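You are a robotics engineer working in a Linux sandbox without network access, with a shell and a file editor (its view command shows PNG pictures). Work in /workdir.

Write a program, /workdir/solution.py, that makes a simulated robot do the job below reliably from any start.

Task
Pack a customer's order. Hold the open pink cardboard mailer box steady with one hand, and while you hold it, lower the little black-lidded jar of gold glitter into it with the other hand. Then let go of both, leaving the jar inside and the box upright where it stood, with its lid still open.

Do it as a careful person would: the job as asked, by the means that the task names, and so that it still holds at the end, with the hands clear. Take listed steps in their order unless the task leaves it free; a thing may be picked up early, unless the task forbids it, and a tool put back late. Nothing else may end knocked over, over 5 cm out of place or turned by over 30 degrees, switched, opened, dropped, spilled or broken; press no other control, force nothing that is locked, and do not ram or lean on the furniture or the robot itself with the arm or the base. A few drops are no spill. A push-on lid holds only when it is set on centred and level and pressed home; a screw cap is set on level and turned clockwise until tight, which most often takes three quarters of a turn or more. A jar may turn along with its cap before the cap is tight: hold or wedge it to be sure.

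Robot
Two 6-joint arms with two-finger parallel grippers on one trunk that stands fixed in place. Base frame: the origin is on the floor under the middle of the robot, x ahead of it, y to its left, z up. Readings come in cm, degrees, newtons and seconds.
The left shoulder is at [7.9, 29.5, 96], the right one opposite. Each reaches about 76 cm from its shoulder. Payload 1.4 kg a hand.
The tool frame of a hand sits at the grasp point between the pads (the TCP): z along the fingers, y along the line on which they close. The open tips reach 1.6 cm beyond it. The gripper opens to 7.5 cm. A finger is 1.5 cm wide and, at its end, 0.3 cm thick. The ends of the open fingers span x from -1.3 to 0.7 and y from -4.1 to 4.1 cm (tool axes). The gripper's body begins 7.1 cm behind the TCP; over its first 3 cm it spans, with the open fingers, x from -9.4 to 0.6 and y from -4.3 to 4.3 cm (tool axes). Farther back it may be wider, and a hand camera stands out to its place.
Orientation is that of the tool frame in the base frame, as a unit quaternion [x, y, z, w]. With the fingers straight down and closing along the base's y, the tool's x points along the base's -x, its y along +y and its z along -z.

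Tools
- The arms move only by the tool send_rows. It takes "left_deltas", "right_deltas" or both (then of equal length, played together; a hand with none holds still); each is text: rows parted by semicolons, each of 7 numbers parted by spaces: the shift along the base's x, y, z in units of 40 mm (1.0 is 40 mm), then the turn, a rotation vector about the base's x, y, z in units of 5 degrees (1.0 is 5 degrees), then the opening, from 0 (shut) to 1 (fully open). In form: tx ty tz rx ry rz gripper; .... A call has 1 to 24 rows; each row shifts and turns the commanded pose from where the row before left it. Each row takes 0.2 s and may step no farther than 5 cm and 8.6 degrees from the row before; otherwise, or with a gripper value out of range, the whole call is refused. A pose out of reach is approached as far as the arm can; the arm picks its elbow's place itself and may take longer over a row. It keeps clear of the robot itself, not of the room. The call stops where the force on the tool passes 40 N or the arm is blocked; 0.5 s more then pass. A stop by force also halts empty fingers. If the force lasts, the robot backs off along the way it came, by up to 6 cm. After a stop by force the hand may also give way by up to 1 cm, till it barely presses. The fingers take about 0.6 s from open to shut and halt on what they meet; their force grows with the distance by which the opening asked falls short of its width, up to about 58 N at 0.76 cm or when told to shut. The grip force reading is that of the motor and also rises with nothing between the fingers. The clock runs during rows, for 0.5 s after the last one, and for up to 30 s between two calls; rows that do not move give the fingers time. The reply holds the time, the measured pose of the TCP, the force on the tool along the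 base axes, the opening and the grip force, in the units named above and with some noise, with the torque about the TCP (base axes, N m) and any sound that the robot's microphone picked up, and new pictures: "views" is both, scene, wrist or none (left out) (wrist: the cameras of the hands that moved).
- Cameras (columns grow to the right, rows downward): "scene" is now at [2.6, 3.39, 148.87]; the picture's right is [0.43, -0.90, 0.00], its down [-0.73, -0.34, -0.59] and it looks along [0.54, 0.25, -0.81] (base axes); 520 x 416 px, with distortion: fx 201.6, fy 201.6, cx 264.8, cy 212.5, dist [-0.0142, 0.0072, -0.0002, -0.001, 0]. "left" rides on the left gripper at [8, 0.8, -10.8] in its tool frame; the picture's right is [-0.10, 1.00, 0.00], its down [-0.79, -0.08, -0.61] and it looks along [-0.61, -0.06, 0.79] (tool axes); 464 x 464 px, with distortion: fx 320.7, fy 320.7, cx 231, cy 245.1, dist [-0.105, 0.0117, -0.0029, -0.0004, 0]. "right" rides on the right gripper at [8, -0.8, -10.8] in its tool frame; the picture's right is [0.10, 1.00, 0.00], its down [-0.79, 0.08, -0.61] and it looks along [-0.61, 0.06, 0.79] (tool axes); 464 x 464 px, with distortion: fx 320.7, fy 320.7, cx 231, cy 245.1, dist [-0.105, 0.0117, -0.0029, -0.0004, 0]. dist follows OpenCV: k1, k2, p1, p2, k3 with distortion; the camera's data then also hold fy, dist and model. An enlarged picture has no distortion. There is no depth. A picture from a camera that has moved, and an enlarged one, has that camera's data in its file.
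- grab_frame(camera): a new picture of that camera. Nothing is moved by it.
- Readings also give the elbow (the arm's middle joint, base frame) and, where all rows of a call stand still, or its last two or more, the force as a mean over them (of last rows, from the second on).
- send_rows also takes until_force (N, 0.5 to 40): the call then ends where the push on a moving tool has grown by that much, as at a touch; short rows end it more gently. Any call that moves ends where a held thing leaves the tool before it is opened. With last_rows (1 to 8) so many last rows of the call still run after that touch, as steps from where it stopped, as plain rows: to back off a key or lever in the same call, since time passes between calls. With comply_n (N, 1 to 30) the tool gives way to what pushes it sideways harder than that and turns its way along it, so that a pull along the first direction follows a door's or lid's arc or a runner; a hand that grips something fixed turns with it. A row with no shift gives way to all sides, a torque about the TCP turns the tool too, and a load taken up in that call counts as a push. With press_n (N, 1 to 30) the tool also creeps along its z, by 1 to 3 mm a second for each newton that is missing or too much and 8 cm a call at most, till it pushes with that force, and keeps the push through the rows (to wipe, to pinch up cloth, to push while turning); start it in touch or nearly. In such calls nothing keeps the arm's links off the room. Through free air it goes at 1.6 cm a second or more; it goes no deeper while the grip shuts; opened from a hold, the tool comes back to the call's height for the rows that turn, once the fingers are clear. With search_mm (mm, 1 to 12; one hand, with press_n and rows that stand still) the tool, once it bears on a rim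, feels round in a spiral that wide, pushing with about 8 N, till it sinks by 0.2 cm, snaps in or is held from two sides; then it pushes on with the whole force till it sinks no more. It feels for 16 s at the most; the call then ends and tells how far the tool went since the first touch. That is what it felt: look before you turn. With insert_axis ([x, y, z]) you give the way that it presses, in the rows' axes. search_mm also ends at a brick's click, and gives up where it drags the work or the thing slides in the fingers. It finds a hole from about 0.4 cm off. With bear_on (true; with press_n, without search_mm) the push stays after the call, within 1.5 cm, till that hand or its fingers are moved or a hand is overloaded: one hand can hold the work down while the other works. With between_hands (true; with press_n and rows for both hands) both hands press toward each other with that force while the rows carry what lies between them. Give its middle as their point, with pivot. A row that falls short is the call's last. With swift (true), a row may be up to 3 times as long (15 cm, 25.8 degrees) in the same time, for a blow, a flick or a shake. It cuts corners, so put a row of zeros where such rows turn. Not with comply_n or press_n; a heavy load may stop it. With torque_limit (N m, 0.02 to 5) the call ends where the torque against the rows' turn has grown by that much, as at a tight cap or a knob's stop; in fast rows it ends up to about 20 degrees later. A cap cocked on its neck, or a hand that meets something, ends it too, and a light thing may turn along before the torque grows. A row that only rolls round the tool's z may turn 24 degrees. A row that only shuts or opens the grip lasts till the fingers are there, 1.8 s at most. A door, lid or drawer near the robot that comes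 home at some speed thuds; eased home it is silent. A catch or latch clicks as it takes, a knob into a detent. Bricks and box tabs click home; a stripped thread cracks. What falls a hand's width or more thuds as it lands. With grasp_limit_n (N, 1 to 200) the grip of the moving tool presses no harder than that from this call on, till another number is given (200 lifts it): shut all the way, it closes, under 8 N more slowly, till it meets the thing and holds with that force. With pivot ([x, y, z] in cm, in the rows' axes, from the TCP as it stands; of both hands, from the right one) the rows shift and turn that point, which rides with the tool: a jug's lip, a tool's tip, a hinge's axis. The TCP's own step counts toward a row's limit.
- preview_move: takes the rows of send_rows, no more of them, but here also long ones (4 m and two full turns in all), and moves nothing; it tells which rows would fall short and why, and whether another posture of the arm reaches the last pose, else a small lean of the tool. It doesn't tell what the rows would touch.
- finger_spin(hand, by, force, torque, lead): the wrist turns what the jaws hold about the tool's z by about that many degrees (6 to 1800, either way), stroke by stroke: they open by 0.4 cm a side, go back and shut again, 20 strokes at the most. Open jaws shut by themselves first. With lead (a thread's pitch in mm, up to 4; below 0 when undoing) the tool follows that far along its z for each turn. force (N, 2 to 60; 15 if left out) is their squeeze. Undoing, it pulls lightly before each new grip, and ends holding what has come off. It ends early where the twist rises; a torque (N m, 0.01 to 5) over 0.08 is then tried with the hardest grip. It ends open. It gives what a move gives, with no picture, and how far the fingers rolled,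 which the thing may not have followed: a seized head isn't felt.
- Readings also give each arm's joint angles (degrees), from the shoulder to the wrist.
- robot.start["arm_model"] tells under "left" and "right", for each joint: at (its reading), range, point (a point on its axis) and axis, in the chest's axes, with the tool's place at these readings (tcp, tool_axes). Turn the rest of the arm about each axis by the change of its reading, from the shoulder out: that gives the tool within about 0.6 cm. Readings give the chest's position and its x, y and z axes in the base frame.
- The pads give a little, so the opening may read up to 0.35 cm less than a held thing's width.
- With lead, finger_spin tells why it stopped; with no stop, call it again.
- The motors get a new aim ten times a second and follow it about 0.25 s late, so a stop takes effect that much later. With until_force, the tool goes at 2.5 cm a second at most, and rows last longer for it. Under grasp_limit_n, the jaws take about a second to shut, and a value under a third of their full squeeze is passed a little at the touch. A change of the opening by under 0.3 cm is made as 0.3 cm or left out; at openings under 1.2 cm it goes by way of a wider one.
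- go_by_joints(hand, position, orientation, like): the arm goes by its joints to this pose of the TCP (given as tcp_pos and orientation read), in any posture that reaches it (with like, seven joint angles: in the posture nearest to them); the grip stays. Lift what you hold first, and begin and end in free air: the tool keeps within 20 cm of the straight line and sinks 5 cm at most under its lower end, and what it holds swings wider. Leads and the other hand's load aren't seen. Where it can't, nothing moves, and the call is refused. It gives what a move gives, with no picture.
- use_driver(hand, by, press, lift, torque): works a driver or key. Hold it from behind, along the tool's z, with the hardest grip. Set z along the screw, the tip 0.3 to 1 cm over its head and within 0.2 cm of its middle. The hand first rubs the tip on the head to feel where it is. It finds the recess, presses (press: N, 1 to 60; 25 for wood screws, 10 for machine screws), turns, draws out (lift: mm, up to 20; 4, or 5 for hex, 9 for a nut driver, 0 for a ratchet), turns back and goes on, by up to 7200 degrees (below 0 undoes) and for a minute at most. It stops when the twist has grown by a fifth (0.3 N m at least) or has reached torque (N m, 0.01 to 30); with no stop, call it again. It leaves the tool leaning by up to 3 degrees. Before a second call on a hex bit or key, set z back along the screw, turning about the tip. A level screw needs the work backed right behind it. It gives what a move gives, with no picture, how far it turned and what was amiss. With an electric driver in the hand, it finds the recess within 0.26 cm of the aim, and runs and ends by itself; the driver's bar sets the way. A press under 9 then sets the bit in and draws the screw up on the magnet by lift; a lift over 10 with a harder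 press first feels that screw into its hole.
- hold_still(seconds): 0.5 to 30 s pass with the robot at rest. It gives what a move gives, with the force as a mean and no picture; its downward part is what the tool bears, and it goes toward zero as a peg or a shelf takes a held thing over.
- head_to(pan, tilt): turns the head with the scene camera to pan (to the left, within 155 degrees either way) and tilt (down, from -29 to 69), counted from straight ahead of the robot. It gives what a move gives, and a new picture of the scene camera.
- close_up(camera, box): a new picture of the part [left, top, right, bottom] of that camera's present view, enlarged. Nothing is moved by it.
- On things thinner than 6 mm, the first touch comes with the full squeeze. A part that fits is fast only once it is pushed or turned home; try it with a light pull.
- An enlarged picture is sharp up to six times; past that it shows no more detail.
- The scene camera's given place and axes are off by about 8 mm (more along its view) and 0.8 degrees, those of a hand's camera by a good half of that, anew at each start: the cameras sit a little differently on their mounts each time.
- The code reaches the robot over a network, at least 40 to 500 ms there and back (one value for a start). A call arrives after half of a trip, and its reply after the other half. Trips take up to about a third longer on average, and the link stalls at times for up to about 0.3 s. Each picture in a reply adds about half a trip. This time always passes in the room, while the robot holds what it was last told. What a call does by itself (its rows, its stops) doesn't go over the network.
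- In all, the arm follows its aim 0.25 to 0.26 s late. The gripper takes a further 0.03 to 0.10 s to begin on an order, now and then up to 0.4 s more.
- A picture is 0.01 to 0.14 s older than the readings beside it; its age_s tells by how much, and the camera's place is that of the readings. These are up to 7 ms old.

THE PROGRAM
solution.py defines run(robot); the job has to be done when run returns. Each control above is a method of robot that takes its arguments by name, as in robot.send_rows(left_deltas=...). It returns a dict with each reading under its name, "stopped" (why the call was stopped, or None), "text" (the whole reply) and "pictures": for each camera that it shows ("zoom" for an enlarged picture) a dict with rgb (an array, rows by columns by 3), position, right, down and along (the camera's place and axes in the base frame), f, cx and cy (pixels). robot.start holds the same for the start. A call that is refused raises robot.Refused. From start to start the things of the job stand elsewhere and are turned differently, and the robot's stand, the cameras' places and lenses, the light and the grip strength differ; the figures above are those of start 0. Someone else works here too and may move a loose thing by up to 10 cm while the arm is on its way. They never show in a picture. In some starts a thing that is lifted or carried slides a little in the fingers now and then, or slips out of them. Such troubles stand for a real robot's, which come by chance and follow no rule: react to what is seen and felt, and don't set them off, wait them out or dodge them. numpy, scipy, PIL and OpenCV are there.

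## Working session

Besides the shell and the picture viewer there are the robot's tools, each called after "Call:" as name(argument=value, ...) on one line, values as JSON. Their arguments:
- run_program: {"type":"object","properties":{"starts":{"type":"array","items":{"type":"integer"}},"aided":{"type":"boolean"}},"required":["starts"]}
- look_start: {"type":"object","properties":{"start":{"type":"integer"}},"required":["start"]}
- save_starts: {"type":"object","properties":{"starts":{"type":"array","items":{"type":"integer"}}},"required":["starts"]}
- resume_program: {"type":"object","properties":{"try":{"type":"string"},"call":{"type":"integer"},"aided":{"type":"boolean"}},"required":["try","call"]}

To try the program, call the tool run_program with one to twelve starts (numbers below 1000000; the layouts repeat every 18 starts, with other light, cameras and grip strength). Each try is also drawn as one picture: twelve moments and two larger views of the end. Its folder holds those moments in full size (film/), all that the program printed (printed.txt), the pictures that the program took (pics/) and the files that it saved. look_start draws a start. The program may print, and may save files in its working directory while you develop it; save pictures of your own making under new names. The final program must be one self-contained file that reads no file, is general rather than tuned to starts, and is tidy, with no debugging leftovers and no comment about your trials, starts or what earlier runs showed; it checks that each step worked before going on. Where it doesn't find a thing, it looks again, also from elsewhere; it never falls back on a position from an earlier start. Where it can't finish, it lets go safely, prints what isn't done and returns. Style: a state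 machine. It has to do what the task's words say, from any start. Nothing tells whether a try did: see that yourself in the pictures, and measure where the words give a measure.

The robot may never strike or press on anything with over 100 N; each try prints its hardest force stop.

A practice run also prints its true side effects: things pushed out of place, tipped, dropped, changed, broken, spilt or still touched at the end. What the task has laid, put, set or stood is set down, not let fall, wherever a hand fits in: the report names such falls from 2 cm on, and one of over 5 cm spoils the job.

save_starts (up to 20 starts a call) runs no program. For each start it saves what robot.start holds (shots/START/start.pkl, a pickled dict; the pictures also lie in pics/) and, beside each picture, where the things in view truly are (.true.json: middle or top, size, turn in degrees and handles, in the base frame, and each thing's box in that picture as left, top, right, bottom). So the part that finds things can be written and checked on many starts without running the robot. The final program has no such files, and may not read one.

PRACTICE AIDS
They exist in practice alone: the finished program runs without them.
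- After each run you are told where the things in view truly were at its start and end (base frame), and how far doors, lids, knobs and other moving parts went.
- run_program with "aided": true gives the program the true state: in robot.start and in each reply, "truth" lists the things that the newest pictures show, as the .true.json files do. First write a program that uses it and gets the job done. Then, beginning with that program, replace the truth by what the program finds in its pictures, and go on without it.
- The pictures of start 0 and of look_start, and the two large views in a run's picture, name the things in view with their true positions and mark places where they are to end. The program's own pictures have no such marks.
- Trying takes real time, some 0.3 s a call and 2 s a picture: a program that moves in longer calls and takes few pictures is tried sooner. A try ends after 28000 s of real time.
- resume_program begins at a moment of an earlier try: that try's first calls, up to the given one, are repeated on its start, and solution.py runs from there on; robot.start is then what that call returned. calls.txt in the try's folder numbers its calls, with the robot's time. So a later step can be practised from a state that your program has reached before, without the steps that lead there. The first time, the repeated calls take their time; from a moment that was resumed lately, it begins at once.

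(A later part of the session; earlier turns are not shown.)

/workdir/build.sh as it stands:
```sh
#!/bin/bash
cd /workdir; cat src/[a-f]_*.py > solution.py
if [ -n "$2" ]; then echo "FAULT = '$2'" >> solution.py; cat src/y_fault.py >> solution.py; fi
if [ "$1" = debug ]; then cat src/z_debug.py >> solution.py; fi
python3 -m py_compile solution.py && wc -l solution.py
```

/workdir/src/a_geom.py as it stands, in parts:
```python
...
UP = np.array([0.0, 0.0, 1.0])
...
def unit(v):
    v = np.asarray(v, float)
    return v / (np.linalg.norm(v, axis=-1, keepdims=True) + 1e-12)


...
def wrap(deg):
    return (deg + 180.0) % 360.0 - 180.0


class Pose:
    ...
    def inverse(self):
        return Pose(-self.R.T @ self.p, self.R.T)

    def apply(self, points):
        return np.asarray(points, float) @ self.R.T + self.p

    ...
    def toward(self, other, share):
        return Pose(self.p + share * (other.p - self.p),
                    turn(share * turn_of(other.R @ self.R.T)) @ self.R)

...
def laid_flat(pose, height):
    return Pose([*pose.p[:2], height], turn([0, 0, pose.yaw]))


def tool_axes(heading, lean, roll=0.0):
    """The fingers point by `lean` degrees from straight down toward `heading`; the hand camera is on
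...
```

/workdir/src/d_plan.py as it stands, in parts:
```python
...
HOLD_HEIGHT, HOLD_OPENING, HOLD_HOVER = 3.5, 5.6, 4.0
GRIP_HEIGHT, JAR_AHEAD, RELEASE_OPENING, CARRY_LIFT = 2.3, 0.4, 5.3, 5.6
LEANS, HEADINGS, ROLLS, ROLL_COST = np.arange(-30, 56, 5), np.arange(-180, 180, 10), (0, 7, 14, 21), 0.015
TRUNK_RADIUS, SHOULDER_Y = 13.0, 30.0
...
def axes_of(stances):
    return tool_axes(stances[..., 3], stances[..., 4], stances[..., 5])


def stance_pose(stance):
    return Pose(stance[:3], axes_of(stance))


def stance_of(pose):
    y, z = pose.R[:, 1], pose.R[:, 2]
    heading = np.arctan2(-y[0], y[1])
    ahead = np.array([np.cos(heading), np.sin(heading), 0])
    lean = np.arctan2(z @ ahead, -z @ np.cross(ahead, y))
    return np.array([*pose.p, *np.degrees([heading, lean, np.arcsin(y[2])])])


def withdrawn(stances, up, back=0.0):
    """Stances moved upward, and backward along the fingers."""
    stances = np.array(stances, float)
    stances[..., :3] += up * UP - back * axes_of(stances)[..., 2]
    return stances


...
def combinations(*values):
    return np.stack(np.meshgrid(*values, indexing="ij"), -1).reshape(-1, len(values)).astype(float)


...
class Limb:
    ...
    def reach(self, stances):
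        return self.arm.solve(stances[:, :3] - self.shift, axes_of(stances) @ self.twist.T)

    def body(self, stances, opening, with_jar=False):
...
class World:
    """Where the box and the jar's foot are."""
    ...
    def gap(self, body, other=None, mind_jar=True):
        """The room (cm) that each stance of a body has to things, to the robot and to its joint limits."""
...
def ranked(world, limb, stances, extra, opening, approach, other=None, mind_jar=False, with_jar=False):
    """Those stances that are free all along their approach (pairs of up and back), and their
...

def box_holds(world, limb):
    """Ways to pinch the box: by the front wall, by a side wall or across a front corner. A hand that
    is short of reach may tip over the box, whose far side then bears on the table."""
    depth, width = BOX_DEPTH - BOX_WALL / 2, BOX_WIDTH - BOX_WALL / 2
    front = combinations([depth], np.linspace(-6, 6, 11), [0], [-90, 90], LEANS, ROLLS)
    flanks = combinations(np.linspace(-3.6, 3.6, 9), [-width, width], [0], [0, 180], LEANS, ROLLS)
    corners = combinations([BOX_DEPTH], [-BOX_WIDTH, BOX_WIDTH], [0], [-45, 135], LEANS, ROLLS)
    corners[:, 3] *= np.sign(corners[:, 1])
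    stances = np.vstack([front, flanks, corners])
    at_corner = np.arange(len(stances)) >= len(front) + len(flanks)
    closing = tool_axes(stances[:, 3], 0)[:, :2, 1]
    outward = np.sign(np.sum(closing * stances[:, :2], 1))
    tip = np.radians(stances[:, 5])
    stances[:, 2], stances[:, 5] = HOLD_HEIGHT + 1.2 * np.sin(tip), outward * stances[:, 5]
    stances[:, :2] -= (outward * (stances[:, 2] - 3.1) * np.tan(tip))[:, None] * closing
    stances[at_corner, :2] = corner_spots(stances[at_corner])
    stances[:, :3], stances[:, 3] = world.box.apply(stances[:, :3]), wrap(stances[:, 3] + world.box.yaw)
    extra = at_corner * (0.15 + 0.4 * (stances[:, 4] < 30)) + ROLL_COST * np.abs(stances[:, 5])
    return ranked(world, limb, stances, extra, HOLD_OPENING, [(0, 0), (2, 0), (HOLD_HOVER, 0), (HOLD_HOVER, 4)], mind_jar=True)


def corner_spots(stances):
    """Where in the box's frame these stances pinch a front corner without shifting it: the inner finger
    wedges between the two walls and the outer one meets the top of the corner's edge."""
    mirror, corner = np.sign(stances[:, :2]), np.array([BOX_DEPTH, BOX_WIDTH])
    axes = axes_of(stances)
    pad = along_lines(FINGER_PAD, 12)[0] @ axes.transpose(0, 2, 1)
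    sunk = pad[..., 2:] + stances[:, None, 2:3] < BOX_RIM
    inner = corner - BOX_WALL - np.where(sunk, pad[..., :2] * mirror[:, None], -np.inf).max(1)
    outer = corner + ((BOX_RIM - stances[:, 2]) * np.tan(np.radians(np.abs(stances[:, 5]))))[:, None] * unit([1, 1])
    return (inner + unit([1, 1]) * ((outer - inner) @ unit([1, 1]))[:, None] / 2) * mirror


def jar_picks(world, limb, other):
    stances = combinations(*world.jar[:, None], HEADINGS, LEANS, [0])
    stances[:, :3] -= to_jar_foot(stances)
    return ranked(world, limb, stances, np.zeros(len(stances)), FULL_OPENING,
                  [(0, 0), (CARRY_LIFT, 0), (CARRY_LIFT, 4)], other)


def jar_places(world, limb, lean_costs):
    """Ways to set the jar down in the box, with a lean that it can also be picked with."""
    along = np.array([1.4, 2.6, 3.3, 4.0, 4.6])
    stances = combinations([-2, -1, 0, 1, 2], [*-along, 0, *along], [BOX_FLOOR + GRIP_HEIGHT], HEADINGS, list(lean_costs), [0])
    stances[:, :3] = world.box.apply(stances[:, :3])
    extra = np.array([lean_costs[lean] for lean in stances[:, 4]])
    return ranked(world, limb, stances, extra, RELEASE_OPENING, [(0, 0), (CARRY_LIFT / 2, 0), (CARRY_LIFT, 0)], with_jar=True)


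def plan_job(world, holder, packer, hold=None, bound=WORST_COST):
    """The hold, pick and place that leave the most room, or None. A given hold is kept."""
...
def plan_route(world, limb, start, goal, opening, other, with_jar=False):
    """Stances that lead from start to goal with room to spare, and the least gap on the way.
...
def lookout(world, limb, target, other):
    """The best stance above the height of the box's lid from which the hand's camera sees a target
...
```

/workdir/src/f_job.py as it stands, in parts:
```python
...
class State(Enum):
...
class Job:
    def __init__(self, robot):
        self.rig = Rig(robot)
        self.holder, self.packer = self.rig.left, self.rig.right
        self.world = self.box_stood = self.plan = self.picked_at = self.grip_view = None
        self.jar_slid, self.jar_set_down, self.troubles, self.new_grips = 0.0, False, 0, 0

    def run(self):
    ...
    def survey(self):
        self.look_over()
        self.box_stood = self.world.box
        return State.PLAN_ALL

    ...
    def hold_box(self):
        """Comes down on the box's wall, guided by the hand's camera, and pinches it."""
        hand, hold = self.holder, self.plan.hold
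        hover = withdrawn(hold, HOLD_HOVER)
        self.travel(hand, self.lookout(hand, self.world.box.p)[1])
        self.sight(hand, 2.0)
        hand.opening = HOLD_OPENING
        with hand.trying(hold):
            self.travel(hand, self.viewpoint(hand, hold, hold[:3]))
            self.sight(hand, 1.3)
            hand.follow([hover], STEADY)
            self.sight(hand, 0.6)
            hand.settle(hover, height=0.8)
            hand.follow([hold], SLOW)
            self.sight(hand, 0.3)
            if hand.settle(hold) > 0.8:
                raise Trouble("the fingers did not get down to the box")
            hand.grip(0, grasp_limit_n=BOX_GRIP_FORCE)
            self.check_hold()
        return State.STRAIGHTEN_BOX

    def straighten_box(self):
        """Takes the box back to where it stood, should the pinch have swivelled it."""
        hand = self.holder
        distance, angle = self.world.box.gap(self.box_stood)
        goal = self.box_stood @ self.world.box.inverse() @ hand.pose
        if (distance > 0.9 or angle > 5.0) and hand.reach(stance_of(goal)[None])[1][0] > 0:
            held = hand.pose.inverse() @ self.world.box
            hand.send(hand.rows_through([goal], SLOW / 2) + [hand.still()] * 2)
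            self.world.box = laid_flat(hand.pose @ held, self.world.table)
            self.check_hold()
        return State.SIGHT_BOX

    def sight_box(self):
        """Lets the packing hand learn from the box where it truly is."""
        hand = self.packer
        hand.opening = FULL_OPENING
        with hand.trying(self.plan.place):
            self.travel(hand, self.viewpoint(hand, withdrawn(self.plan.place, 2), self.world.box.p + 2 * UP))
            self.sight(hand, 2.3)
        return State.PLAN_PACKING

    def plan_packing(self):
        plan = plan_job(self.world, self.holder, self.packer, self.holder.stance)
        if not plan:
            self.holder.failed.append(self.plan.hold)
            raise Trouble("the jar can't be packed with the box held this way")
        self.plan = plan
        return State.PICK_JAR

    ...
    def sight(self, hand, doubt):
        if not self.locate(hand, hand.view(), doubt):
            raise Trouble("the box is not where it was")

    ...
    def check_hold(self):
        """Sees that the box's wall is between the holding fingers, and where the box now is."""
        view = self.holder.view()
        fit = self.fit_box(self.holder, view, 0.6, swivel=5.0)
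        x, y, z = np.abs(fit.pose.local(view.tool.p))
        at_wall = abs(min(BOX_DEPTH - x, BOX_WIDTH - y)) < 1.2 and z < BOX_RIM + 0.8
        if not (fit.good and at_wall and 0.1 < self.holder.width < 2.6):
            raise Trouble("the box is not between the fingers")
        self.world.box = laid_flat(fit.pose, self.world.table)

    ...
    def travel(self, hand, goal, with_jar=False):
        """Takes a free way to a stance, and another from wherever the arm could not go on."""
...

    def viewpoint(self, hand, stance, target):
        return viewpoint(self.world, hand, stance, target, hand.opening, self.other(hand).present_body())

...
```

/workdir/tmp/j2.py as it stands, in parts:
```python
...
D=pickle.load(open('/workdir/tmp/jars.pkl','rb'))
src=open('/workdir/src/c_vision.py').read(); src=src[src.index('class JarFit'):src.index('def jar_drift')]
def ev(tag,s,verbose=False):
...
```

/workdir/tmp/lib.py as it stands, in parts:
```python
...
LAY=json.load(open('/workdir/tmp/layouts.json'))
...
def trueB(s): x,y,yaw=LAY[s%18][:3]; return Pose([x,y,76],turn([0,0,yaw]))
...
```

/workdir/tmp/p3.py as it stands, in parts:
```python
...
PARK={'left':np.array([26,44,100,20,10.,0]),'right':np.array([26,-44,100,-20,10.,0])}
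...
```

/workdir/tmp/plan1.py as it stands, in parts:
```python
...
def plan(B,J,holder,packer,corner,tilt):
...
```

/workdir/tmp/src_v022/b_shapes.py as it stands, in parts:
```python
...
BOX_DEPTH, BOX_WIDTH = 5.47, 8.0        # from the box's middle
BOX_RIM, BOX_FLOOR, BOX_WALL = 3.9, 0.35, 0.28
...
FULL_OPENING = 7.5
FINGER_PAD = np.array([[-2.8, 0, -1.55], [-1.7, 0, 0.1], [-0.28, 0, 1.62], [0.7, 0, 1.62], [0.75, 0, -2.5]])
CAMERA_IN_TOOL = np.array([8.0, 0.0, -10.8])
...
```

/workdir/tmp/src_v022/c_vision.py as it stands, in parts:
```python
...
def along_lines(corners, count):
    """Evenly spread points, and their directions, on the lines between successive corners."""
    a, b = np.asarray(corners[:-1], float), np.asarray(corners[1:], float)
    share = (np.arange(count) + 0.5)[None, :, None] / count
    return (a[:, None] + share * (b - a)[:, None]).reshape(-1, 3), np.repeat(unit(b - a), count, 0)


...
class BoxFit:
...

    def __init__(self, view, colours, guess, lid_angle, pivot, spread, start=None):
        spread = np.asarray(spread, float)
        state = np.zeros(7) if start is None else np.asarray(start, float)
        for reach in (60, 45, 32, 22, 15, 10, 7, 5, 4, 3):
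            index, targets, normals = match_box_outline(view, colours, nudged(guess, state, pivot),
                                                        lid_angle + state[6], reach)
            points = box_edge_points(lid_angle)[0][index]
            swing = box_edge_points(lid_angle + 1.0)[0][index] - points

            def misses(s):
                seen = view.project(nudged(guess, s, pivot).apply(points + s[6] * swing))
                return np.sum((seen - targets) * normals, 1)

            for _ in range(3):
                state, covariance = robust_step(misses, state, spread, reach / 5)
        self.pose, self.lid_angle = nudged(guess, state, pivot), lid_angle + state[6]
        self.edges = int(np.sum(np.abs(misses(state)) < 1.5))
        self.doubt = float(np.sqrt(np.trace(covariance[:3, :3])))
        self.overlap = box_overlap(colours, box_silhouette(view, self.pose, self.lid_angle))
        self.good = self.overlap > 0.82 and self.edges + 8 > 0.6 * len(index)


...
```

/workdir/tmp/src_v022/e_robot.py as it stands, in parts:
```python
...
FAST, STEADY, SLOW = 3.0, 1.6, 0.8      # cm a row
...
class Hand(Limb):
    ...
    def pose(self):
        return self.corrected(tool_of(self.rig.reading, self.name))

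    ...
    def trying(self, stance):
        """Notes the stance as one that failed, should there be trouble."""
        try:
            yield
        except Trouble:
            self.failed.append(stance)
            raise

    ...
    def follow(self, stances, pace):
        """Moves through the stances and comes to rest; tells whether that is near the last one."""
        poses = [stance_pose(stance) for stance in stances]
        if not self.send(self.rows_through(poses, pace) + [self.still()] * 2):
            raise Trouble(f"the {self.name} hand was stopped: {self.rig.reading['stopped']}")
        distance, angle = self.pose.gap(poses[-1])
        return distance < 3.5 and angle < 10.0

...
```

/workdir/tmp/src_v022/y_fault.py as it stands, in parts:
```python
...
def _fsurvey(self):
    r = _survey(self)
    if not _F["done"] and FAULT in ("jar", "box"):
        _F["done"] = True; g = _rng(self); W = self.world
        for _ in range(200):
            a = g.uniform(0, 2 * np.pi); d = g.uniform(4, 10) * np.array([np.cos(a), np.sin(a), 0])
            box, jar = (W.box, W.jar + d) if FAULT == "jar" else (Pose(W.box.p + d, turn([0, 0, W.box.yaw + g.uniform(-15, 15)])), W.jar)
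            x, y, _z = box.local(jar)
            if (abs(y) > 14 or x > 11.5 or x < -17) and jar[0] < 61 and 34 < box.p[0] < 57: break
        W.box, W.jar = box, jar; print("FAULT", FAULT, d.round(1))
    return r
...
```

```bash
cd /workdir; python3 - <<'EOF'
def sub(p, pairs):
    s=open(p).read()
    for a,b in pairs:
        assert a in s, (p,a)
        s=s.replace(a,b)
    open(p,'w').write(s)
s=open('src/d_plan.py').read()
old=s[s.index("def box_holds("):s.index("def jar_picks(")]
sub('src/d_plan.py',[(old,'''def corner_spots(stances):
    """Where in the box's frame these stances pinch a front corner without shifting it: the inner
    finger wedges between the two walls and the outer one meets the corner's edge."""
    mirror, corner, diagonal = np.sign(stances[:, :2]), np.array([BOX_DEPTH, BOX_WIDTH]), unit([1, 1])
    pad = along_lines(FINGER_PAD, 12)[0] @ axes_of(stances).transpose(0, 2, 1)
    sunk = pad[..., 2:] + stances[:, None, 2:3] < BOX_RIM
    inner = corner - BOX_WALL - np.where(sunk, pad[..., :2] * mirror[:, None], -np.inf).max(1)
    return (inner + np.outer((corner - inner) @ diagonal / 2, diagonal)) * mirror


def box_holds(world, limb):
    """Ways to pinch the box: by the front wall, by a side wall or square across a front corner.
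    A hand that is short of reach may tip toward the box's middle, but not away, which would tilt it."""
    depth, width = BOX_DEPTH - BOX_WALL / 2, BOX_WIDTH - BOX_WALL / 2
    front = combinations([depth], np.linspace(-6, 6, 11), [HOLD_HEIGHT], [-90, 90], LEANS, ROLLS)
    flanks = combinations(np.linspace(-3.6, 3.6, 9), [-width, width], [HOLD_HEIGHT], [0, 180], LEANS, ROLLS)
    corners = combinations([depth], [-width, width], [HOLD_HEIGHT], [-45, 135], LEANS, ROLLS)
    corners[:, 3] *= np.sign(corners[:, 1])
    stances = np.vstack([front, flanks, corners])
    at_corner, roll = np.arange(len(stances)) >= len(front) + len(flanks), stances[:, 5].copy()
    stances[:, 2] += 1.2 * np.sin(np.radians(roll))
    stances[:, 5] *= np.sign(np.sum(tool_axes(stances[:, 3], 0)[:, :2, 1] * stances[:, :2], 1))
    stances[at_corner, :2] = corner_spots(stances[at_corner])
    stances[:, :3], stances[:, 3] = world.box.apply(stances[:, :3]), wrap(stances[:, 3] + world.box.yaw)
    extra = at_corner * (0.17 + 0.4 * (stances[:, 4] < 30)) + 0.015 * roll
    return ranked(world, limb, stances, extra, HOLD_OPENING, [(0, 0), (2, 0), (HOLD_HOVER, 0), (HOLD_HOVER, 4)], mind_jar=True)


'''),("LEANS, HEADINGS, ROLLS, ROLL_COST = np.arange(-30, 56, 5), np.arange(-180, 180, 10), (0, 7, 14, 21), 0.015","HEADINGS, LEANS, ROLLS = np.arange(-180, 180, 10), np.arange(-30, 56, 5), (0, 7, 14, 21)")])
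sub('src/c_vision.py',[("pivot, spread, start=None):\n        spread = np.asarray(spread, float)\n        state = np.zeros(7) if start is None else np.asarray(start, float)\n","pivot, spread):\n        spread, state = np.asarray(spread, float), np.zeros(7)\n")])
s=open('src/f_job.py').read()
old=s[s.index("    def straighten_box(self):"):s.index("    def plan_packing(self):")]
sub('src/f_job.py',[(old,'''    def straighten_box(self):
        """Takes the box back toward where it stood, should a pinch have swivelled it."""
        hand, box = self.holder, self.world.box
        distance, angle = box.gap(self.box_stood)
        if distance > 0.9 or angle > 5.0:
            held = hand.pose.inverse() @ box
            goals = (box.toward(self.box_stood, share) @ held.inverse() for share in (1.0, 0.7, 0.4))
            goal = next((goal for goal in goals if hand.reach(stance_of(goal)[None])[1][0] > 0), hand.pose)
            hand.follow([np.r_[goal.p[:2], hand.pose.p[2], stance_of(goal)[3:]]], SLOW / 2)
            self.world.box = laid_flat(hand.pose @ held, self.world.table)
            self.check_hold()
        return State.SIGHT_BOX

    def sight_box(self):
        """Lets the packing hand learn from the box where it truly is."""
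        with self.packer.trying(self.plan.place):
            self.approach(self.packer, withdrawn(self.plan.place, 2), self.world.box.p + 2 * UP, FULL_OPENING)
        return State.PLAN_PACKING

'''),
('''        self.travel(hand, self.lookout(hand, self.world.box.p)[1])
        self.sight(hand, 2.0)
        hand.opening = HOLD_OPENING
        with hand.trying(hold):
            self.travel(hand, self.viewpoint(hand, hold, hold[:3]))
            self.sight(hand, 1.3)
''','''        self.approach(hand, hold, hold[:3], HOLD_OPENING)
        with hand.trying(hold):
'''),
('''            hand.follow([hold], SLOW)
            self.sight(hand, 0.3)
''','''            self.box_touched = True
            hand.follow([hold], SLOW)
            self.sight(hand, 0.3)
'''),
('''        self.box_stood = self.world.box
        return State.PLAN_ALL''','''        if not self.box_touched or self.world.box.gap(self.box_stood)[0] > 6.0:
            self.box_stood = self.world.box
        return State.PLAN_ALL'''),
("        self.jar_slid, self.jar_set_down, self.troubles, self.new_grips = 0.0, False, 0, 0\n","        self.box_touched = self.jar_set_down = False\n        self.jar_slid, self.troubles, self.new_grips = 0.0, 0, 0\n"),
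('''    def viewpoint(self, hand, stance, target):''','''    def approach(self, hand, stance, target, opening):
        """Nears a stance at the box, and looks at the box from above its lid's height and again from close by."""
        hand.opening = FULL_OPENING
        self.travel(hand, self.lookout(hand, self.world.box.p)[1])
        self.sight(hand, 1.8 + self.troubles)
        hand.opening = opening
        self.travel(hand, self.viewpoint(hand, stance, target))
        self.sight(hand, 1.3)

    def viewpoint(self, hand, stance, target):'''),
("0.1 < self.holder.width < 2.6","0.1 < self.holder.width < 3.0"),
])
sub('src/y_fault.py',[("W.box, W.jar = box, jar;","W.box, W.jar = box, jar; self.box_stood = box;")])
EOF
cat > tmp/p5.py <<'EOF'
exec(open('/workdir/tmp/p3.py').read().split("if __name__")[0])
for s in range(18):
    W=World(trueB(s),115,np.r_[LAY[s][3:],76.]); P=plan_job(W,L['left'],L['right'])
    h,k='right','left'; o=L[k].body(P.hold,1.); t=W.box.p+BOX_RIM*UP
    c,st=lookout(W,L[h],t,o); cam=stance_pose(st).apply(CAMERA_IN_TOOL)
    v=viewpoint(W,L[h],withdrawn(P.place,2),W.box.p+2*UP,7.5,o)
    print(s,st.round(0),'d%.0f g%.1f r%.1f'%(np.linalg.norm(cam-t),W.gap(L[h].body(st,7.5),o)[0],plan_route(W,L[h],PARK[h],st,7.5,o)[1]),v.round(0),'r%.1f'%plan_route(W,L[h],st,v,7.5,o)[1],'direct %.1f'%plan_route(W,L[h],PARK[h],v,7.5,o)[1],flush=True)
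EOF
python3 tmp/p5.py; ./build.sh debug
```

```text
0 [32.  5. 96. 60. 25.  0.] d33 g3.1 r3.1 [ 39.   7.  92. 100.  30.   0.] r3.1 direct 3.6
1 [39.  2. 97. 50. 20.  0.] d33 g3.6 r3.6 [41.  4. 89. 50. 40.  0.] r3.5 direct 3.4
2 [40.  2. 96. 80. 25.  0.] d33 g3.1 r3.1 [ 46.   8.  92. 100.  40.   0.] r1.6 direct 1.6
3 [41.  6. 96. 40. 25.  0.] d33 g3.1 r3.1 [42.  9. 92. 30. 40.  0.] r3.4 direct 3.4
4 [43.  2. 96. 80. 25.  0.] d33 g4.0 r4.0 [ 47.   3.  94. 100.  40.   0.] r1.8 direct 1.8
5 [36.  2. 96. 50. 25.  0.] d33 g3.6 r3.6 [42.  2. 92. 80. 30.  0.] r3.5 direct 3.9
6 [44.  9. 94. 50. 35.  0.] d33 g6.0 r6.0 [50. 13. 89. 60. 45.  0.] r3.7 direct 3.7
7 [48.  1. 95. 50. 30.  0.] d33 g3.7 r3.7 [55.  2. 91. 75. 45.  0.] r2.6 direct 2.9
8 [44. -3. 95. 80. 30.  0.] d33 g3.6 r3.6 [ 49.  -2.  93. 100.  43.   0.] r2.4 direct 2.5
9 [32. -1. 97. 50. 20.  0.] d33 g4.9 r4.9 [37. -2. 92. 80. 30.  0.] r2.7 direct 3.8
10 [38.  3. 97. 40. 20.  0.] d33 g3.0 r3.0 [40.  6. 89. 35. 40.  0.] r2.9 direct 3.0
11 [ 36.   2. 103.  50.  25.   0.] d43 g3.1 r3.1 [50.  6. 92. 85. 53.  0.] r3.2 direct 3.2
12 [33. -4. 98. 60. 15.  0.] d33 g4.5 r4.5 [ 38.  -4.  89. 100.  40.   0.] r3.5 direct 3.0
13 [38.  9. 96. 50. 25.  0.] d33 g3.2 r3.2 [44.  8. 92. 80. 40.  0.] r3.3 direct 3.9
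14 [47.  2. 95. 50. 30.  0.] d33 g3.6 r3.6 [53.  3. 91. 70. 45.  0.] r3.6 direct 4.9
15 [ 39.  -2. 101.  50.  20.   0.] d38 g3.8 r3.8 [50. -1. 94. 85. 38.  0.] r3.7 direct 4.0
16 [ 36. -16.  97.  30.  20.   0.] d33 g4.9 r4.9 [ 42. -17.  93.  60.  20.   0.] r3.2 direct 4.0
17 [40.  7. 95. 50. 30.  0.] d33 g4.1 r4.1 [46.  8. 92. 70. 35.  0.] r3.1 direct 3.9
1445 solution.py
```

```bash
cd /workdir; python3 - <<'EOF'
p='src/f_job.py'; s=open(p).read()
a='''        self.approach(hand, hold, hold[:3], HOLD_OPENING)
        with hand.trying(hold):
'''
assert a in s
s=s.replace(a,'''        with hand.trying(hold):
            self.approach(hand, hold, hold[:3], HOLD_OPENING)
''')
open(p,'w').write(s)
EOF
./build.sh debug
```

```text
1445 solution.py
```

Call:
run_program(starts=[147,165,183,129,136,154,172,169], aided=true)

```text
start 147: the program ran to its end; ended at 103 s after 60 calls; force stops 0; side effects: none; picture: runs/023_start147/film.png
truly, at the start (base frame, cm): mailer box middle [50.6, 14.1, 78.0], turned -56.0 degrees; glitter jar middle [59.0, -13.0, 77.6], turned -90.0 degrees; mailer lid middle [46.0, 20.8, 85.9], turned to 115.0 degrees (shut 0.0, open 115.0); lid middle [59.0, -13.0, 79.1], turned -90.0 degrees
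truly, at the end (base frame, cm): mailer box middle [50.9, 14.4, 78.0], turned -58.0 degrees; glitter jar middle [48.2, 13.1, 78.0], turned -95.0 degrees; mailer lid middle [46.5, 21.2, 85.9], turned to 115.0 degrees (shut 0.0, open 115.0); lid middle [48.2, 13.1, 79.5], turned -95.0 degrees
truly, parts that move: mailer lid turns from 0 (shut) to 115 (open) degrees: 115 at the start, 114.8 to 115 on the way, 115 at the end; kitchen scale tare button slides from 0 (shut) to 2 (open) mm: -0 at the start, -0 to -0 on the way, -0 at the end; blue pouch zip turns from 0 (shut) to 70 (open) degrees: -0 at the start, -0 to -0 on the way, -0 at the end
Done: the jar is in the box, which stands open where it stood.

start 165: the program ran to its end; ended at 107 s after 56 calls; force stops 0; side effects: none; picture: runs/023_start165/film.png
truly, at the start (base frame, cm): mailer box middle [50.6, 14.1, 78.0], turned -56.0 degrees; glitter jar middle [59.0, -13.0, 77.6], turned -90.0 degrees; mailer lid middle [46.0, 20.8, 85.9], turned to 115.0 degrees (shut 0.0, open 115.0); lid middle [59.0, -13.0, 79.1], turned -90.0 degrees
truly, at the end (base frame, cm): mailer box middle [50.8, 14.6, 78.0], turned -58.0 degrees; glitter jar middle [48.1, 13.1, 78.0], turned -90.0 degrees; mailer lid middle [46.4, 21.4, 85.9], turned to 115.0 degrees (shut 0.0, open 115.0)
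truly, parts that move: mailer lid turns from 0 (shut) to 115 (open) degrees: 115 at the start, 115 to 115 on the way, 115 at the end; kitchen scale tare button slides from 0 (shut) to 2 (open) mm: -0 at the start, -0 to -0 on the way, -0 at the end; blue pouch zip turns from 0 (shut) to 70 (open) degrees: -0 at the start, -0 to -0 on the way, -0 at the end
Done: the jar is in the box, which stands open where it stood.

start 183: the program ran to its end; ended at 104 s after 61 calls; force stops 0; side effects: none; picture: runs/023_start183/film.png
truly, at the start (base frame, cm): mailer box middle [50.6, 14.1, 78.0], turned -56.0 degrees; glitter jar middle [59.0, -13.0, 77.6], turned -90.0 degrees; mailer lid middle [46.0, 20.8, 85.9], turned to 115.0 degrees (shut 0.0, open 115.0); lid middle [59.0, -13.0, 79.1], turned -90.0 degrees
truly, at the end (base frame, cm): mailer box middle [50.8, 14.8, 78.0], turned -58.0 degrees; glitter jar middle [48.2, 13.3, 78.0], turned -86.0 degrees; mailer lid middle [46.6, 21.5, 85.9], turned to 114.5 degrees (shut 0.0, open 115.0)
truly, parts that move: mailer lid turns from 0 (shut) to 115 (open) degrees: 115 at the start, 114.5 to 115 on the way, 114.5 at the end; kitchen scale tare button slides from 0 (shut) to 2 (open) mm: -0 at the start, -0 to -0 on the way, -0 at the end; blue pouch zip turns from 0 (shut) to 70 (open) degrees: -0 at the start, -0 to -0 on the way, -0 at the end
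Done: the jar is in the box, which stands open where it stood.

start 129: the program ran to its end; ended at 115 s after 64 calls; force stops 0; side effects: none; picture: runs/023_start129/film.png
truly, at the start (base frame, cm): mailer box middle [50.6, 14.1, 78.0], turned -56.0 degrees; glitter jar middle [59.0, -13.0, 77.6], turned -90.0 degrees; mailer lid middle [46.0, 20.8, 85.9], turned to 115.0 degrees (shut 0.0, open 115.0); lid middle [59.0, -13.0, 79.1], turned -90.0 degrees
truly, at the end (base frame, cm): mailer box middle [50.8, 14.6, 78.0], turned -57.0 degrees; glitter jar middle [48.1, 13.5, 78.0], turned -90.0 degrees; mailer lid middle [46.4, 21.2, 85.9], turned to 114.0 degrees (shut 0.0, open 115.0); lid middle [48.1, 13.5, 79.5], turned -90.0 degrees
truly, parts that move: mailer lid turns from 0 (shut) to 115 (open) degrees: 115 at the start, 114 to 115 on the way, 114 at the end; kitchen scale tare button slides from 0 (shut) to 2 (open) mm: -0 at the start, -0 to -0 on the way, -0 at the end; blue pouch zip turns from 0 (shut) to 70 (open) degrees: -0 at the start, -0 to -0 on the way, -0 at the end
Done: the jar is in the box, which stands open where it stood.

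start 136: the program ran to its end; ended at 460 s after 226 calls; force stops 0; side effects: none; picture: runs/023_start136/film.png
truly, at the start (base frame, cm): mailer box middle [46.4, 9.8, 78.0], turned -68.0 degrees; glitter jar middle [54.0, -8.0, 77.6], turned -90.0 degrees; mailer lid middle [43.4, 17.3, 85.9], turned to 115.0 degrees (shut 0.0, open 115.0); lid middle [54.0, -8.0, 79.1], turned -90.0 degrees
truly, at the end (base frame, cm): mailer box middle [46.8, 10.4, 78.0], turned -70.0 degrees; glitter jar middle [62.8, 13.1, 77.9], turned -44.0 degrees; mailer lid middle [44.1, 18.0, 85.9], turned to 115.0 degrees (shut 0.0, open 115.0)
truly, parts that move: mailer lid turns from 0 (shut) to 115 (open) degrees: 115 at the start, 114.8 to 115 on the way, 115 at the end; kitchen scale tare button slides from 0 (shut) to 2 (open) mm: -0 at the start, -0 to -0 on the way, -0 at the end; blue pouch zip turns from 0 (shut) to 70 (open) degrees: -0 at the start, -0 to -0 on the way, -0 at the end
CHECK: the jar is not in the box
PICK_JAR: the jar is not where it was
SURVEY: the jar is not to be seen
SURVEY: the jar is not to be seen
SURVEY: the jar is not to be seen
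Not done: the jar is not packed.

start 154: the program ran to its end; ended at 513 s after 272 calls; force stops 0; side effects: glitter gold/cap on the floor; glitter gold was dropped, not set down; glitter gold/cap was dropped, not set down; picture: runs/023_start154/film.png
truly, at the start (base frame, cm): mailer box middle [46.4, 9.8, 78.0], turned -68.0 degrees; glitter jar middle [54.0, -8.0, 77.6], turned -90.0 degrees; mailer lid middle [43.4, 17.3, 85.9], turned to 115.0 degrees (shut 0.0, open 115.0); lid middle [54.0, -8.0, 79.1], turned -90.0 degrees; kitchen scale tare button middle [67.4, 10.5, 77.9], slid to -0.0 (shut 0.0, open 0.2)
truly, at the end (base frame, cm): mailer box middle [46.7, 9.8, 78.0], turned -69.0 degrees; mailer lid middle [43.8, 17.3, 85.9], turned to 114.3 degrees (shut 0.0, open 115.0)
truly, parts that move: mailer lid turns from 0 (shut) to 115 (open) degrees: 115 at the start, 114.3 to 115 on the way, 114.3 at the end; kitchen scale tare button slides from 0 (shut) to 2 (open) mm: -0 at the start, -0 to -0 on the way, -0 at the end; blue pouch zip turns from 0 (shut) to 70 (open) degrees: -0 at the start, -0 to -0 on the way, -0 at the end
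CHECK: the jar is not to be seen
CHECK: the jar is not to be seen
CHECK: the jar is not to be seen
CHECK: the jar is not to be seen
CHECK: the jar is not to be seen
Not done: the jar was set down in the box, but that could not be checked.

start 172: the program ran to its end; ended at 111 s after 58 calls; force stops 0; side effects: none; picture: runs/023_start172/film.png
truly, at the start (base frame, cm): mailer box middle [46.4, 9.8, 78.0], turned -68.0 degrees; glitter jar middle [54.0, -8.0, 77.6], turned -90.0 degrees; mailer lid middle [43.4, 17.3, 85.9], turned to 115.0 degrees (shut 0.0, open 115.0); lid middle [54.0, -8.0, 79.1], turned -90.0 degrees; kitchen scale tare button middle [67.4, 10.5, 77.9], slid to -0.0 (shut 0.0, open 0.2)
truly, at the end (base frame, cm): mailer box middle [46.2, 10.8, 78.0], turned -73.0 degrees; glitter jar middle [43.2, 9.9, 78.0], turned -92.0 degrees; mailer lid middle [43.9, 18.5, 85.9], turned to 115.0 degrees (shut 0.0, open 115.0); lid middle [43.2, 9.9, 79.5], turned -92.0 degrees
truly, parts that move: mailer lid turns from 0 (shut) to 115 (open) degrees: 115 at the start, 115 to 115 on the way, 115 at the end; kitchen scale tare button slides from 0 (shut) to 2 (open) mm: -0 at the start, -0 to -0 on the way, -0 at the end; blue pouch zip turns from 0 (shut) to 70 (open) degrees: -0 at the start, -0 to -0 on the way, -0 at the end
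Done: the jar is in the box, which stands open where it stood.

start 169: the program ran to its end; ended at 188 s after 111 calls; force stops 0; side effects: none; picture: runs/023_start169/film.png
truly, at the start (base frame, cm): mailer box middle [56.5, 11.5, 78.0], turned -10.0 degrees; glitter jar middle [59.0, -8.0, 77.6], turned -90.0 degrees; mailer lid middle [48.5, 12.9, 85.9], turned to 115.0 degrees (shut 0.0, open 115.0); lid middle [59.0, -8.0, 79.1], turned -90.0 degrees
truly, at the end (base frame, cm): mailer box middle [56.8, 11.6, 78.0], turned -10.0 degrees; glitter jar middle [57.3, 9.3, 78.0], turned -94.0 degrees; mailer lid middle [48.9, 13.0, 85.9], turned to 114.1 degrees (shut 0.0, open 115.0)
truly, parts that move: mailer lid turns from 0 (shut) to 115 (open) degrees: 115 at the start, 114.1 to 115 on the way, 114.1 at the end; kitchen scale tare button slides from 0 (shut) to 2 (open) mm: -0 at the start, -0 to -0 on the way, -0 at the end; blue pouch zip turns from 0 (shut) to 70 (open) degrees: -0 at the start, -0 to -0 on the way, -0 at the end
The jar has slid in the fingers and is gripped anew.
PUT_JAR_BACK: the jar did not come to stand
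Done: the jar is in the box, which stands open where it stood.
```

```bash
cd /workdir; for s in 136 154; do echo == $s; awk '/^PICK_JAR/{p=1} p{print} /^RECOVER/{exit}' runs/023_start$s/trace.txt | cut -c1-190 | head -52; done
```

```text
== 136
PICK_JAR 46s truth box [46.7, 10.3, 78.0] -71.0/0 jar [54.0, -8.0, 77.6]/0
  route gap 3.6 to [50.93 -9.68 82.83 20.   40.    0.  ]
  #22 49.6s r n=9 d=[ 13.01 -15.78  -4.49] r=[ 0.  -1.  -0.9]  -> [51.71 -8.96 84.28] w=7.50 g=0 F=[-3. -1.  1.] 
  jar True [52.79 -9.13 73.88] from [53.12 -8.89 74.23] sh 1.00 dk 0.96 g 0.50 db 0.13
  #24 51.9s r n=7 d=[ 2.01  0.58 -2.45] r=[ 0.5 -0.2  0.6]  -> [53.75 -8.24 82.1 ] w=7.50 g=0 F=[-4. -1.  1.] 
  jar True [52.78 -9.12 74.28] from [52.79 -9.13 74.23] sh 0.83 dk 0.85 g 0.54 db 0.11
  #26 54.6s r n=8 d=[-0.05 -0.13 -4.21] r=[ 0.1  0.1 -0. ]  -> [54.22 -8.14 78.42] w=7.50 g=0 F=[0. 1. 0.] 
  #27 55.8s r n=3 d=[-0.52 -0.23 -0.53] r=[-0.3  0.9 -0.1]  -> [53.64 -8.41 77.77] w=7.50 g=0 F=[0. 0. 2.] 
  #28 59.5s r n=1 d=[0. 0. 0.] r=[0. 0. 0.] {'grasp_limit_n': 7.5} -> [53.67 -8.41 77.75] w=4.06 g=6 F=[-1.  0.  1.] 
  #29 60.3s r n=1 d=[0. 0. 0.] r=[0. 0. 0.] {'grasp_limit_n': 20} -> [53.69 -8.43 77.76] w=4.03 g=17 F=[1. 1. 1.] 
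LIFT_JAR 60s truth box [46.7, 10.3, 78.0] -71.0/0 jar [54.1, -8.1, 77.6]/1
  #31 62.2s r n=6 d=[0.  0.  5.6] r=[0. 0. 0.]  -> [53.14 -8.71 81.8 ] w=4.03 g=17 F=[-0.  1. -2.] 
  drift [0. 0.] truth box [46.7, 10.3, 78.0] -71.0/0 jar [53.5, -8.4, 81.6]/2
CARRY_JAR 62s truth box [46.7, 10.3, 78.0] -71.0/0 jar [53.5, -8.4, 81.6]/2
  route gap 1.9 to [41.85  7.87 82.   20.   40.    0.  ]
  #33 67.8s r n=23 d=[-9.99 17.47  1.56] r=[ 0.2 -1.5  0. ]  -> [43.51  8.41 84.45] w=4.03 g=16 F=[-2. -3.  0.] 
  drift [0. 0.] truth box [46.7, 10.3, 78.0] -71.0/0 jar [43.9, 8.6, 84.1]/1
LOWER_JAR 68s truth box [46.7, 10.3, 78.0] -71.0/0 jar [43.9, 8.6, 84.1]/1
  fit l True ov 0.89 ed 59 db 0.16 d [ 0.13 -0.1   0.06] [ 0.9  0.5 -1.9] bias [-0.93 -1.58 -1.91] [0.1 0.7 1.6] cam [-0.27 -0.16 -0.01] 0.90 at [4.57 7.64 3.7 ]
  fit r True ov 0.99 ed 92 db 0.06 d [-0.05 -0.67 -0.25] [ 0.6 -0.   1.8] bias [-1.3  -0.89 -1.36] [ 0.4 -0.5 -4.3] cam [ 0.15 -0.14  0.33] 0.83 at [ 0.77 -3.94  8.57]
  #37 70.0s r n=4 d=[-0.3   1.03 -0.71] r=[-1.   0.8 -1.5]  -> [43.28  9.69 83.85] w=4.03 g=16 F=[ 0. -1.  0.] 
  #38 71.2s r n=3 d=[-0.07 -0.25 -0.11] r=[-0.4  0.1 -1. ]  -> [43.24  9.54 83.78] w=4.03 g=16 F=[-1. -2.  1.] 
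  #39 73.0s r n=6 d=[-0.03 -0.1  -2.79] r=[-0.2  0.  -0.3]  -> [43.19  9.54 81.3 ] w=4.03 g=16 F=[1. 1. 2.] 
  fit r True ov 0.99 ed 118 db 0.03 d [-0.   -0.03 -0.01] [-0.1  0.2  0.4] bias [-1.35 -1.56 -1.61] [-1.2 -0.7 -5.4] cam [ 0.15 -0.14  0.33] 0.83 at [-0.38 -3.83  5.41]
  #41 74.8s r n=5 d=[ 0.02 -0.07 -2.33] r=[ 0.2 -0.3 -0.3]  -> [43.15  9.5  79.02] w=4.03 g=17 F=[-0. -1.  2.] 
  #42 76.0s r n=3 d=[ 0.   0.  -0.6] r=[0. 0. 0.]  -> [43.27  9.58 78.45] w=4.03 g=16 F=[-0.  0.  2.] 
  #43 77.2s r n=3 d=[ 0.   0.  -0.6] r=[0. 0. 0.]  -> [43.44  9.8  78.4 ] w=4.03 g=16 F=[-0. -1.  3.] 
RELEASE_JAR 77s truth box [46.7, 10.4, 78.0] -71.0/0 jar [43.8, 10.0, 78.0]/1
  #44 78.2s r n=1 d=[0. 0. 0.] r=[0. 0. 0.]  -> [43.47  9.9  78.45] w=5.33 g=0 F=[-0. -1.  3.] 
  #46 79.7s r n=4 d=[0.  0.  1.3] r=[0. 0. 0.]  -> [43.46  9.87 78.5 ] w=5.33 g=0 F=[ 0. -0. -0.] 
  #47 81.1s r n=4 d=[0.01 0.03 1.25] r=[0. 0. 0.]  -> [42.89  9.21 78.6 ] w=5.33 g=0 F=[-0. -0. -3.] 
  #48 82.5s r n=4 d=[0.58 0.69 1.15] r=[ 1.8 -1.4  0.2]  -> [43.27  9.63 79.57] w=5.33 g=0 F=[-2. -3. -2.] 
  drift [4.82 1.73] truth box [46.7, 10.4, 78.0] -71.0/0 jar [43.8, 9.2, 79.1]/1
  #50 85.1s r n=8 d=[0.   0.   4.28] r=[0. 0. 0.]  -> [43.48  9.81 83.71] w=5.33 g=0 F=[ 0.  0. -3.] 
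  route gap 2.2 to [38.27  6.71 86.53 19.74 40.22  0.24]
  #51 87.3s r n=5 d=[-3.85 -1.51  4.44] r=[-0.3  0.2  0. ]  -> [39.92  8.57 88.74] w=5.33 g=0 F=[ 0. -1. -2.] 
RELEASE_BOX 87s truth box [46.7, 10.4, 78.0] -71.0/0 jar [40.5, 8.2, 88.2]/1
  #52 88.3s l n=1 d=[0. 0. 0.] r=[0. 0. 0.]  -> [55.31  8.85 79.74] w=5.64 g=0 F=[ 4. -0.  0.] 
  #53 90.5s l n=8 d=[0.  0.  4.4] r=[0. 0. 0.]  -> [54.89  9.03 82.86] w=5.64 g=0 F=[ 2.  0. -2.] 
  route gap 2.1 to [  54.37    9.3    84.04 -105.31   40.68   13.78]
  #54 92.6s l n=4 d=[0.41 1.85 3.09] r=[ 9.1 -4.   2.3]  -> [55.52 11.08 86.13] w=5.64 g=0 F=[ 0.  0. -1.] 
CHECK 93s truth box [46.7, 10.4, 78.0] -71.0/0 jar [40.4, 8.3, 88.3]/1
  route gap 3.0 to [ 26. -44. 100. -20.  10.   0.]
  #55 97.4s r n=21 d=[-12.56 -50.99  12.84] r=[ -0.7  30.1 -39.6]  -> [ 27.2  -42.25 102.32] w=7.50 g=0 F=[-2.  3. -3.] 
  route gap 2.8 to [ 26.  44. 100.  20.  10.   0.]
  #56 103.1s l n=24 d=[-26.45  32.58  15.87] r=[  2.4  34.4 124.6]  -> [ 29.41  43.6  102.85] w=7.50 g=0 F=[-0. -2. -2.] 
  #57 104.3s l n=3 d=[-2.15  1.94 -0.14] r=[-0.8  1.1  3.2]  -> [ 27.26  45.58 102.83] w=7.50 g=0 F=[2. 0. 2.] 
  scene box (array([45.6 ,  9.36, 74.3 ]), np.float64(-71.0), np.float64(115.7), np.float64(0.99), 199)
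  route gap 2.8 to [ 38.42  10.68  93.23 -30.    10.     0.  ]
  #65 116.0s l n=15 d=[ 12.15 -33.29  -7.69] r=[ -1.   -0.5 -49.4]  -> [39.   12.23 95.16] w=7.50 g=0 F=[-5.  2. -1.] 
  fit l True ov 0.99 ed 138 db 0.12 d [-0.15  0.52  0.24] [ 0.3 -2.4  0.9] bias [-0.93 -1.58 -1.91] [0.1 0.7 1.6] cam [-0.27 -0.16 -0.01] 0.90 at [-4.24 -6.72 19.19]
  jar False [46.71 -6.2  74.13] from [46.46 -6.16 74.3 ] sh 0.08 dk 1.26 g 0.23 db 0.80
== 154
PICK_JAR 49s truth box [46.6, 9.8, 78.0] -69.0/0 jar [54.0, -8.0, 77.6]/0
  route gap 3.5 to [ 50.55 -10.03  84.29  20.    40.     0.  ]
  #23 52.5s r n=9 d=[ 12.63 -14.87  -4.34] r=[ -0.4  -0.6 -16.2]  -> [51.25 -9.24 84.36] w=7.50 g=0 F=[-5. -2.  0.] 
  jar True [53.03 -9.32 75.44] from [52.74 -9.23 75.69] sh 1.00 dk 1.17 g 0.56 db 0.14
  #25 55.0s r n=7 d=[ 2.56  0.96 -2.52] r=[ 0.5 -0.3  0.8]  -> [53.86 -8.14 82.05] w=7.50 g=0 F=[-4. -1.  1.] 
  jar True [52.94 -9.37 75.75] from [53.03 -9.32 75.69] sh 0.97 dk 1.16 g 0.55 db 0.11
  #27 57.8s r n=8 d=[-0.14 -0.19 -4.14] r=[0.  0.2 0.2]  -> [54.28 -8.07 78.51] w=7.50 g=0 F=[0. 1. 1.] 
  #28 59.2s r n=4 d=[-0.56 -0.26 -0.6 ] r=[-0.5  0.7 -0.3]  -> [53.7  -8.4  77.83] w=7.50 g=0 F=[0. 2. 1.] 
  #29 62.5s r n=1 d=[0. 0. 0.] r=[0. 0. 0.] {'grasp_limit_n': 7.5} -> [53.62 -8.41 77.72] w=4.06 g=9 F=[-0.  0.  2.] 
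  #30 64.0s r n=1 d=[0. 0. 0.] r=[0. 0. 0.] {'grasp_limit_n': 20} -> [53.63 -8.44 77.71] w=4.06 g=16 F=[1. 0. 2.] 
LIFT_JAR 64s truth box [46.6, 9.8, 78.1] -69.0/1 jar [54.1, -8.1, 77.6]/0
  #32 66.1s r n=6 d=[0.  0.  5.6] r=[0. 0. 0.]  -> [53.04 -8.74 81.8 ] w=4.06 g=17 F=[-0.  0. -3.] 
  drift [0. 0.] truth box [46.6, 9.8, 78.1] -69.0/1 jar [53.4, -8.4, 81.6]/2
CARRY_JAR 66s truth box [46.6, 9.8, 78.1] -69.0/1 jar [53.4, -8.4, 81.6]/2
  route gap 1.8 to [41.36  6.89 83.39 20.   40.    0.  ]
  #34 72.0s r n=23 d=[-10.53  16.8    1.51] r=[ 0.2 -1.5 -0.6]  -> [42.96  7.87 84.43] w=4.03 g=16 F=[-3. -4. -0.] 
  drift [0.14 0.13] truth box [46.6, 9.8, 78.1] -69.0/1 jar [43.4, 8.1, 84.0]/1
LOWER_JAR 72s truth box [46.6, 9.8, 78.1] -69.0/1 jar [43.4, 8.1, 84.0]/1
  fit l True ov 0.97 ed 76 db 0.16 d [ 0.01 -0.12 -0.26] [ 1.3  0.6 -0.1] bias [-0.93 -1.49 -0.44] [0.6 1.2 1.9] cam [-0.61 -0.41  0.32] 0.80 at [4.83 7.52 4.  ]
  fit r True ov 0.99 ed 106 db 0.06 d [-0.02 -0.26 -0.34] [1.7 0.5 0.2] bias [-1.15 -1.18  0.08] [-0.9 -0.6 -4.7] cam [-0.11  0.47 -0.24] 0.85 at [ 0.57 -4.44  8.45]
  #38 74.1s r n=3 d=[-0.42  0.46 -0.45] r=[-1.8 -0.   0.4]  -> [42.59  8.67 84.13] w=4.03 g=17 F=[-2. -4.  1.] 
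  #39 75.3s r n=3 d=[-0.05 -0.34 -0.15] r=[-0.7  0.3 -0.1]  -> [42.52  8.52 84.04] w=4.03 g=17 F=[-2. -3.  2.] 
  #40 77.2s r n=6 d=[ 0.02 -0.2  -2.95] r=[-0.2  0.1 -0. ]  -> [42.51  8.43 81.43] w=4.03 g=18 F=[ 0. -0.  2.] 
  fit r True ov 0.98 ed 125 db 0.03 d [0.01 0.07 0.01] [-0.   0.3  0.1] bias [-1.17 -1.44 -0.26] [-2.4 -0.6 -3.7] cam [-0.11  0.47 -0.24] 0.85 at [-0.18 -4.63  5.43]
  #42 79.1s r n=5 d=[ 0.02 -0.17 -2.31] r=[ 0.2 -0.3 -0. ]  -> [42.61  8.25 79.08] w=4.03 g=16 F=[0. 1. 1.] 
  #43 80.4s r n=3 d=[ 0.   0.  -0.6] r=[0. 0. 0.]  -> [42.59  8.24 78.55] w=4.03 g=17 F=[0. 1. 2.] 
  #44 81.6s r n=3 d=[ 0.   0.  -0.6] r=[0. 0. 0.]  -> [42.81  8.55 78.55] w=4.03 g=17 F=[-2. -1.  3.] 
RELEASE_JAR 82s truth box [46.6, 9.8, 78.1] -69.0/1 jar [43.1, 8.9, 78.2]/2
  #45 82.7s r n=1 d=[0. 0. 0.] r=[0. 0. 0.]  -> [42.88  8.58 78.53] w=5.32 g=0 F=[-1. -0.  3.] 
  #47 84.4s r n=4 d=[0.  0.  1.3] r=[0. 0. 0.]  -> [42.83  8.56 78.6 ] w=5.32 g=0 F=[ 2.  2. -0.] 
  #48 85.8s r n=4 d=[0.05 0.02 1.23] r=[ 0.1 -0.1 -0.1]  -> [42.33  7.88 78.68] w=5.32 g=0 F=[-1.  1. -2.] 
  #49 87.3s r n=4 d=[0.55 0.7  1.15] r=[ 1.8 -1.5 -0. ]  -> [42.7  8.3 79.8] w=5.32 g=0 F=[ 0.  1. -1.] 
  drift [4.52 1.59] truth box [46.6, 9.8, 78.1] -69.0/1 jar [43.3, 8.1, 79.3]/2
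  #51 89.8s r n=8 d=[0.   0.   4.14] r=[0. 0. 0.]  -> [42.87  8.5  83.83] w=5.32 g=0 F=[-1. -1. -2.] 
  route gap 2.0 to [36.08  4.93 90.43 20.08 40.17  0.07]
  #52 92.4s r n=6 d=[-5.62 -2.2   6.85] r=[-0.3  0.3  0. ]  -> [37.74  6.52 91.44] w=5.32 g=0 F=[ 1.  2. -1.] 
RELEASE_BOX 92s truth box [46.6, 9.8, 78.1] -69.0/1 jar [38.5, 6.3, 91.0]/2
  #53 93.6s l n=1 d=[0. 0. 0.] r=[0. 0. 0.]  -> [55.42  8.47 80.35] w=5.63 g=0 F=[-2. -0. -1.] 
  #54 95.7s l n=7 d=[0.   0.   3.78] r=[0. 0. 0.]  -> [55.29  8.5  83.55] w=5.63 g=0 F=[-0. -0. -2.] 
  route gap 2.7 to [  54.52   10.25   88.94 -113.85   30.03   14.44]
  #55 97.4s l n=5 d=[0.16 3.24 5.83] r=[ 8.8 -4.4  2.5]  -> [55.58 11.41 89.75] w=5.63 g=0 F=[ 2. -0. -1.] 
CHECK 97s truth box [46.7, 9.8, 78.0] -69.0/0 jar [38.5, 6.3, 91.0]/2
  route gap 4.8 to [ 26. -44. 100. -20.  10.   0.]
  #56 102.4s r n=21 d=[-10.55 -49.15   8.8 ] r=[  2.7  30.7 -40.4]  -> [ 27.03 -42.52 100.59] w=7.50 g=0 F=[-3.  2. -3.] 
  route gap 3.6 to [ 26.  44. 100.  20.  10.   0.]
  #57 108.1s l n=24 d=[-28.67  34.06  10.65] r=[ -2.2  32.  135.3]  -> [ 27.05  45.79 101.12] w=7.50 g=0 F=[ 0.  0. -0.] 
  scene box (array([45.67,  8.52, 75.71]), np.float64(-69.7), np.float64(114.9), np.float64(0.98), 183)
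  route gap 5.7 to [37.42  1.83 93.66 50.   20.    0.  ]
  #65 120.7s r n=18 d=[11.56 45.74 -6.76] r=[ 2.3 -8.2 70.4]  -> [38.61  3.08 94.28] w=7.50 g=0 F=[-3. -3. -2.] 
  fit r True ov 0.98 ed 192 db 0.15 d [0.07 0.46 0.13] [-1.1 -1.8 -0.7] bias [-1.17 -1.37 -0.25] [-2.5 -0.3 -3.7] cam [-0.11  0.47 -0.24] 0.85 at [ 3.16 -9.81 18.42]
  jar False [32.74 26.05 75.7 ] from [32.52 25.32 75.71] sh 0.22 dk 0.87 g 0.05 db 0.86
  jar False [42.58 24.   75.56] from [42.52 24.32 75.71] sh 0.12 dk 1.00 g 0.06 db 0.89
```

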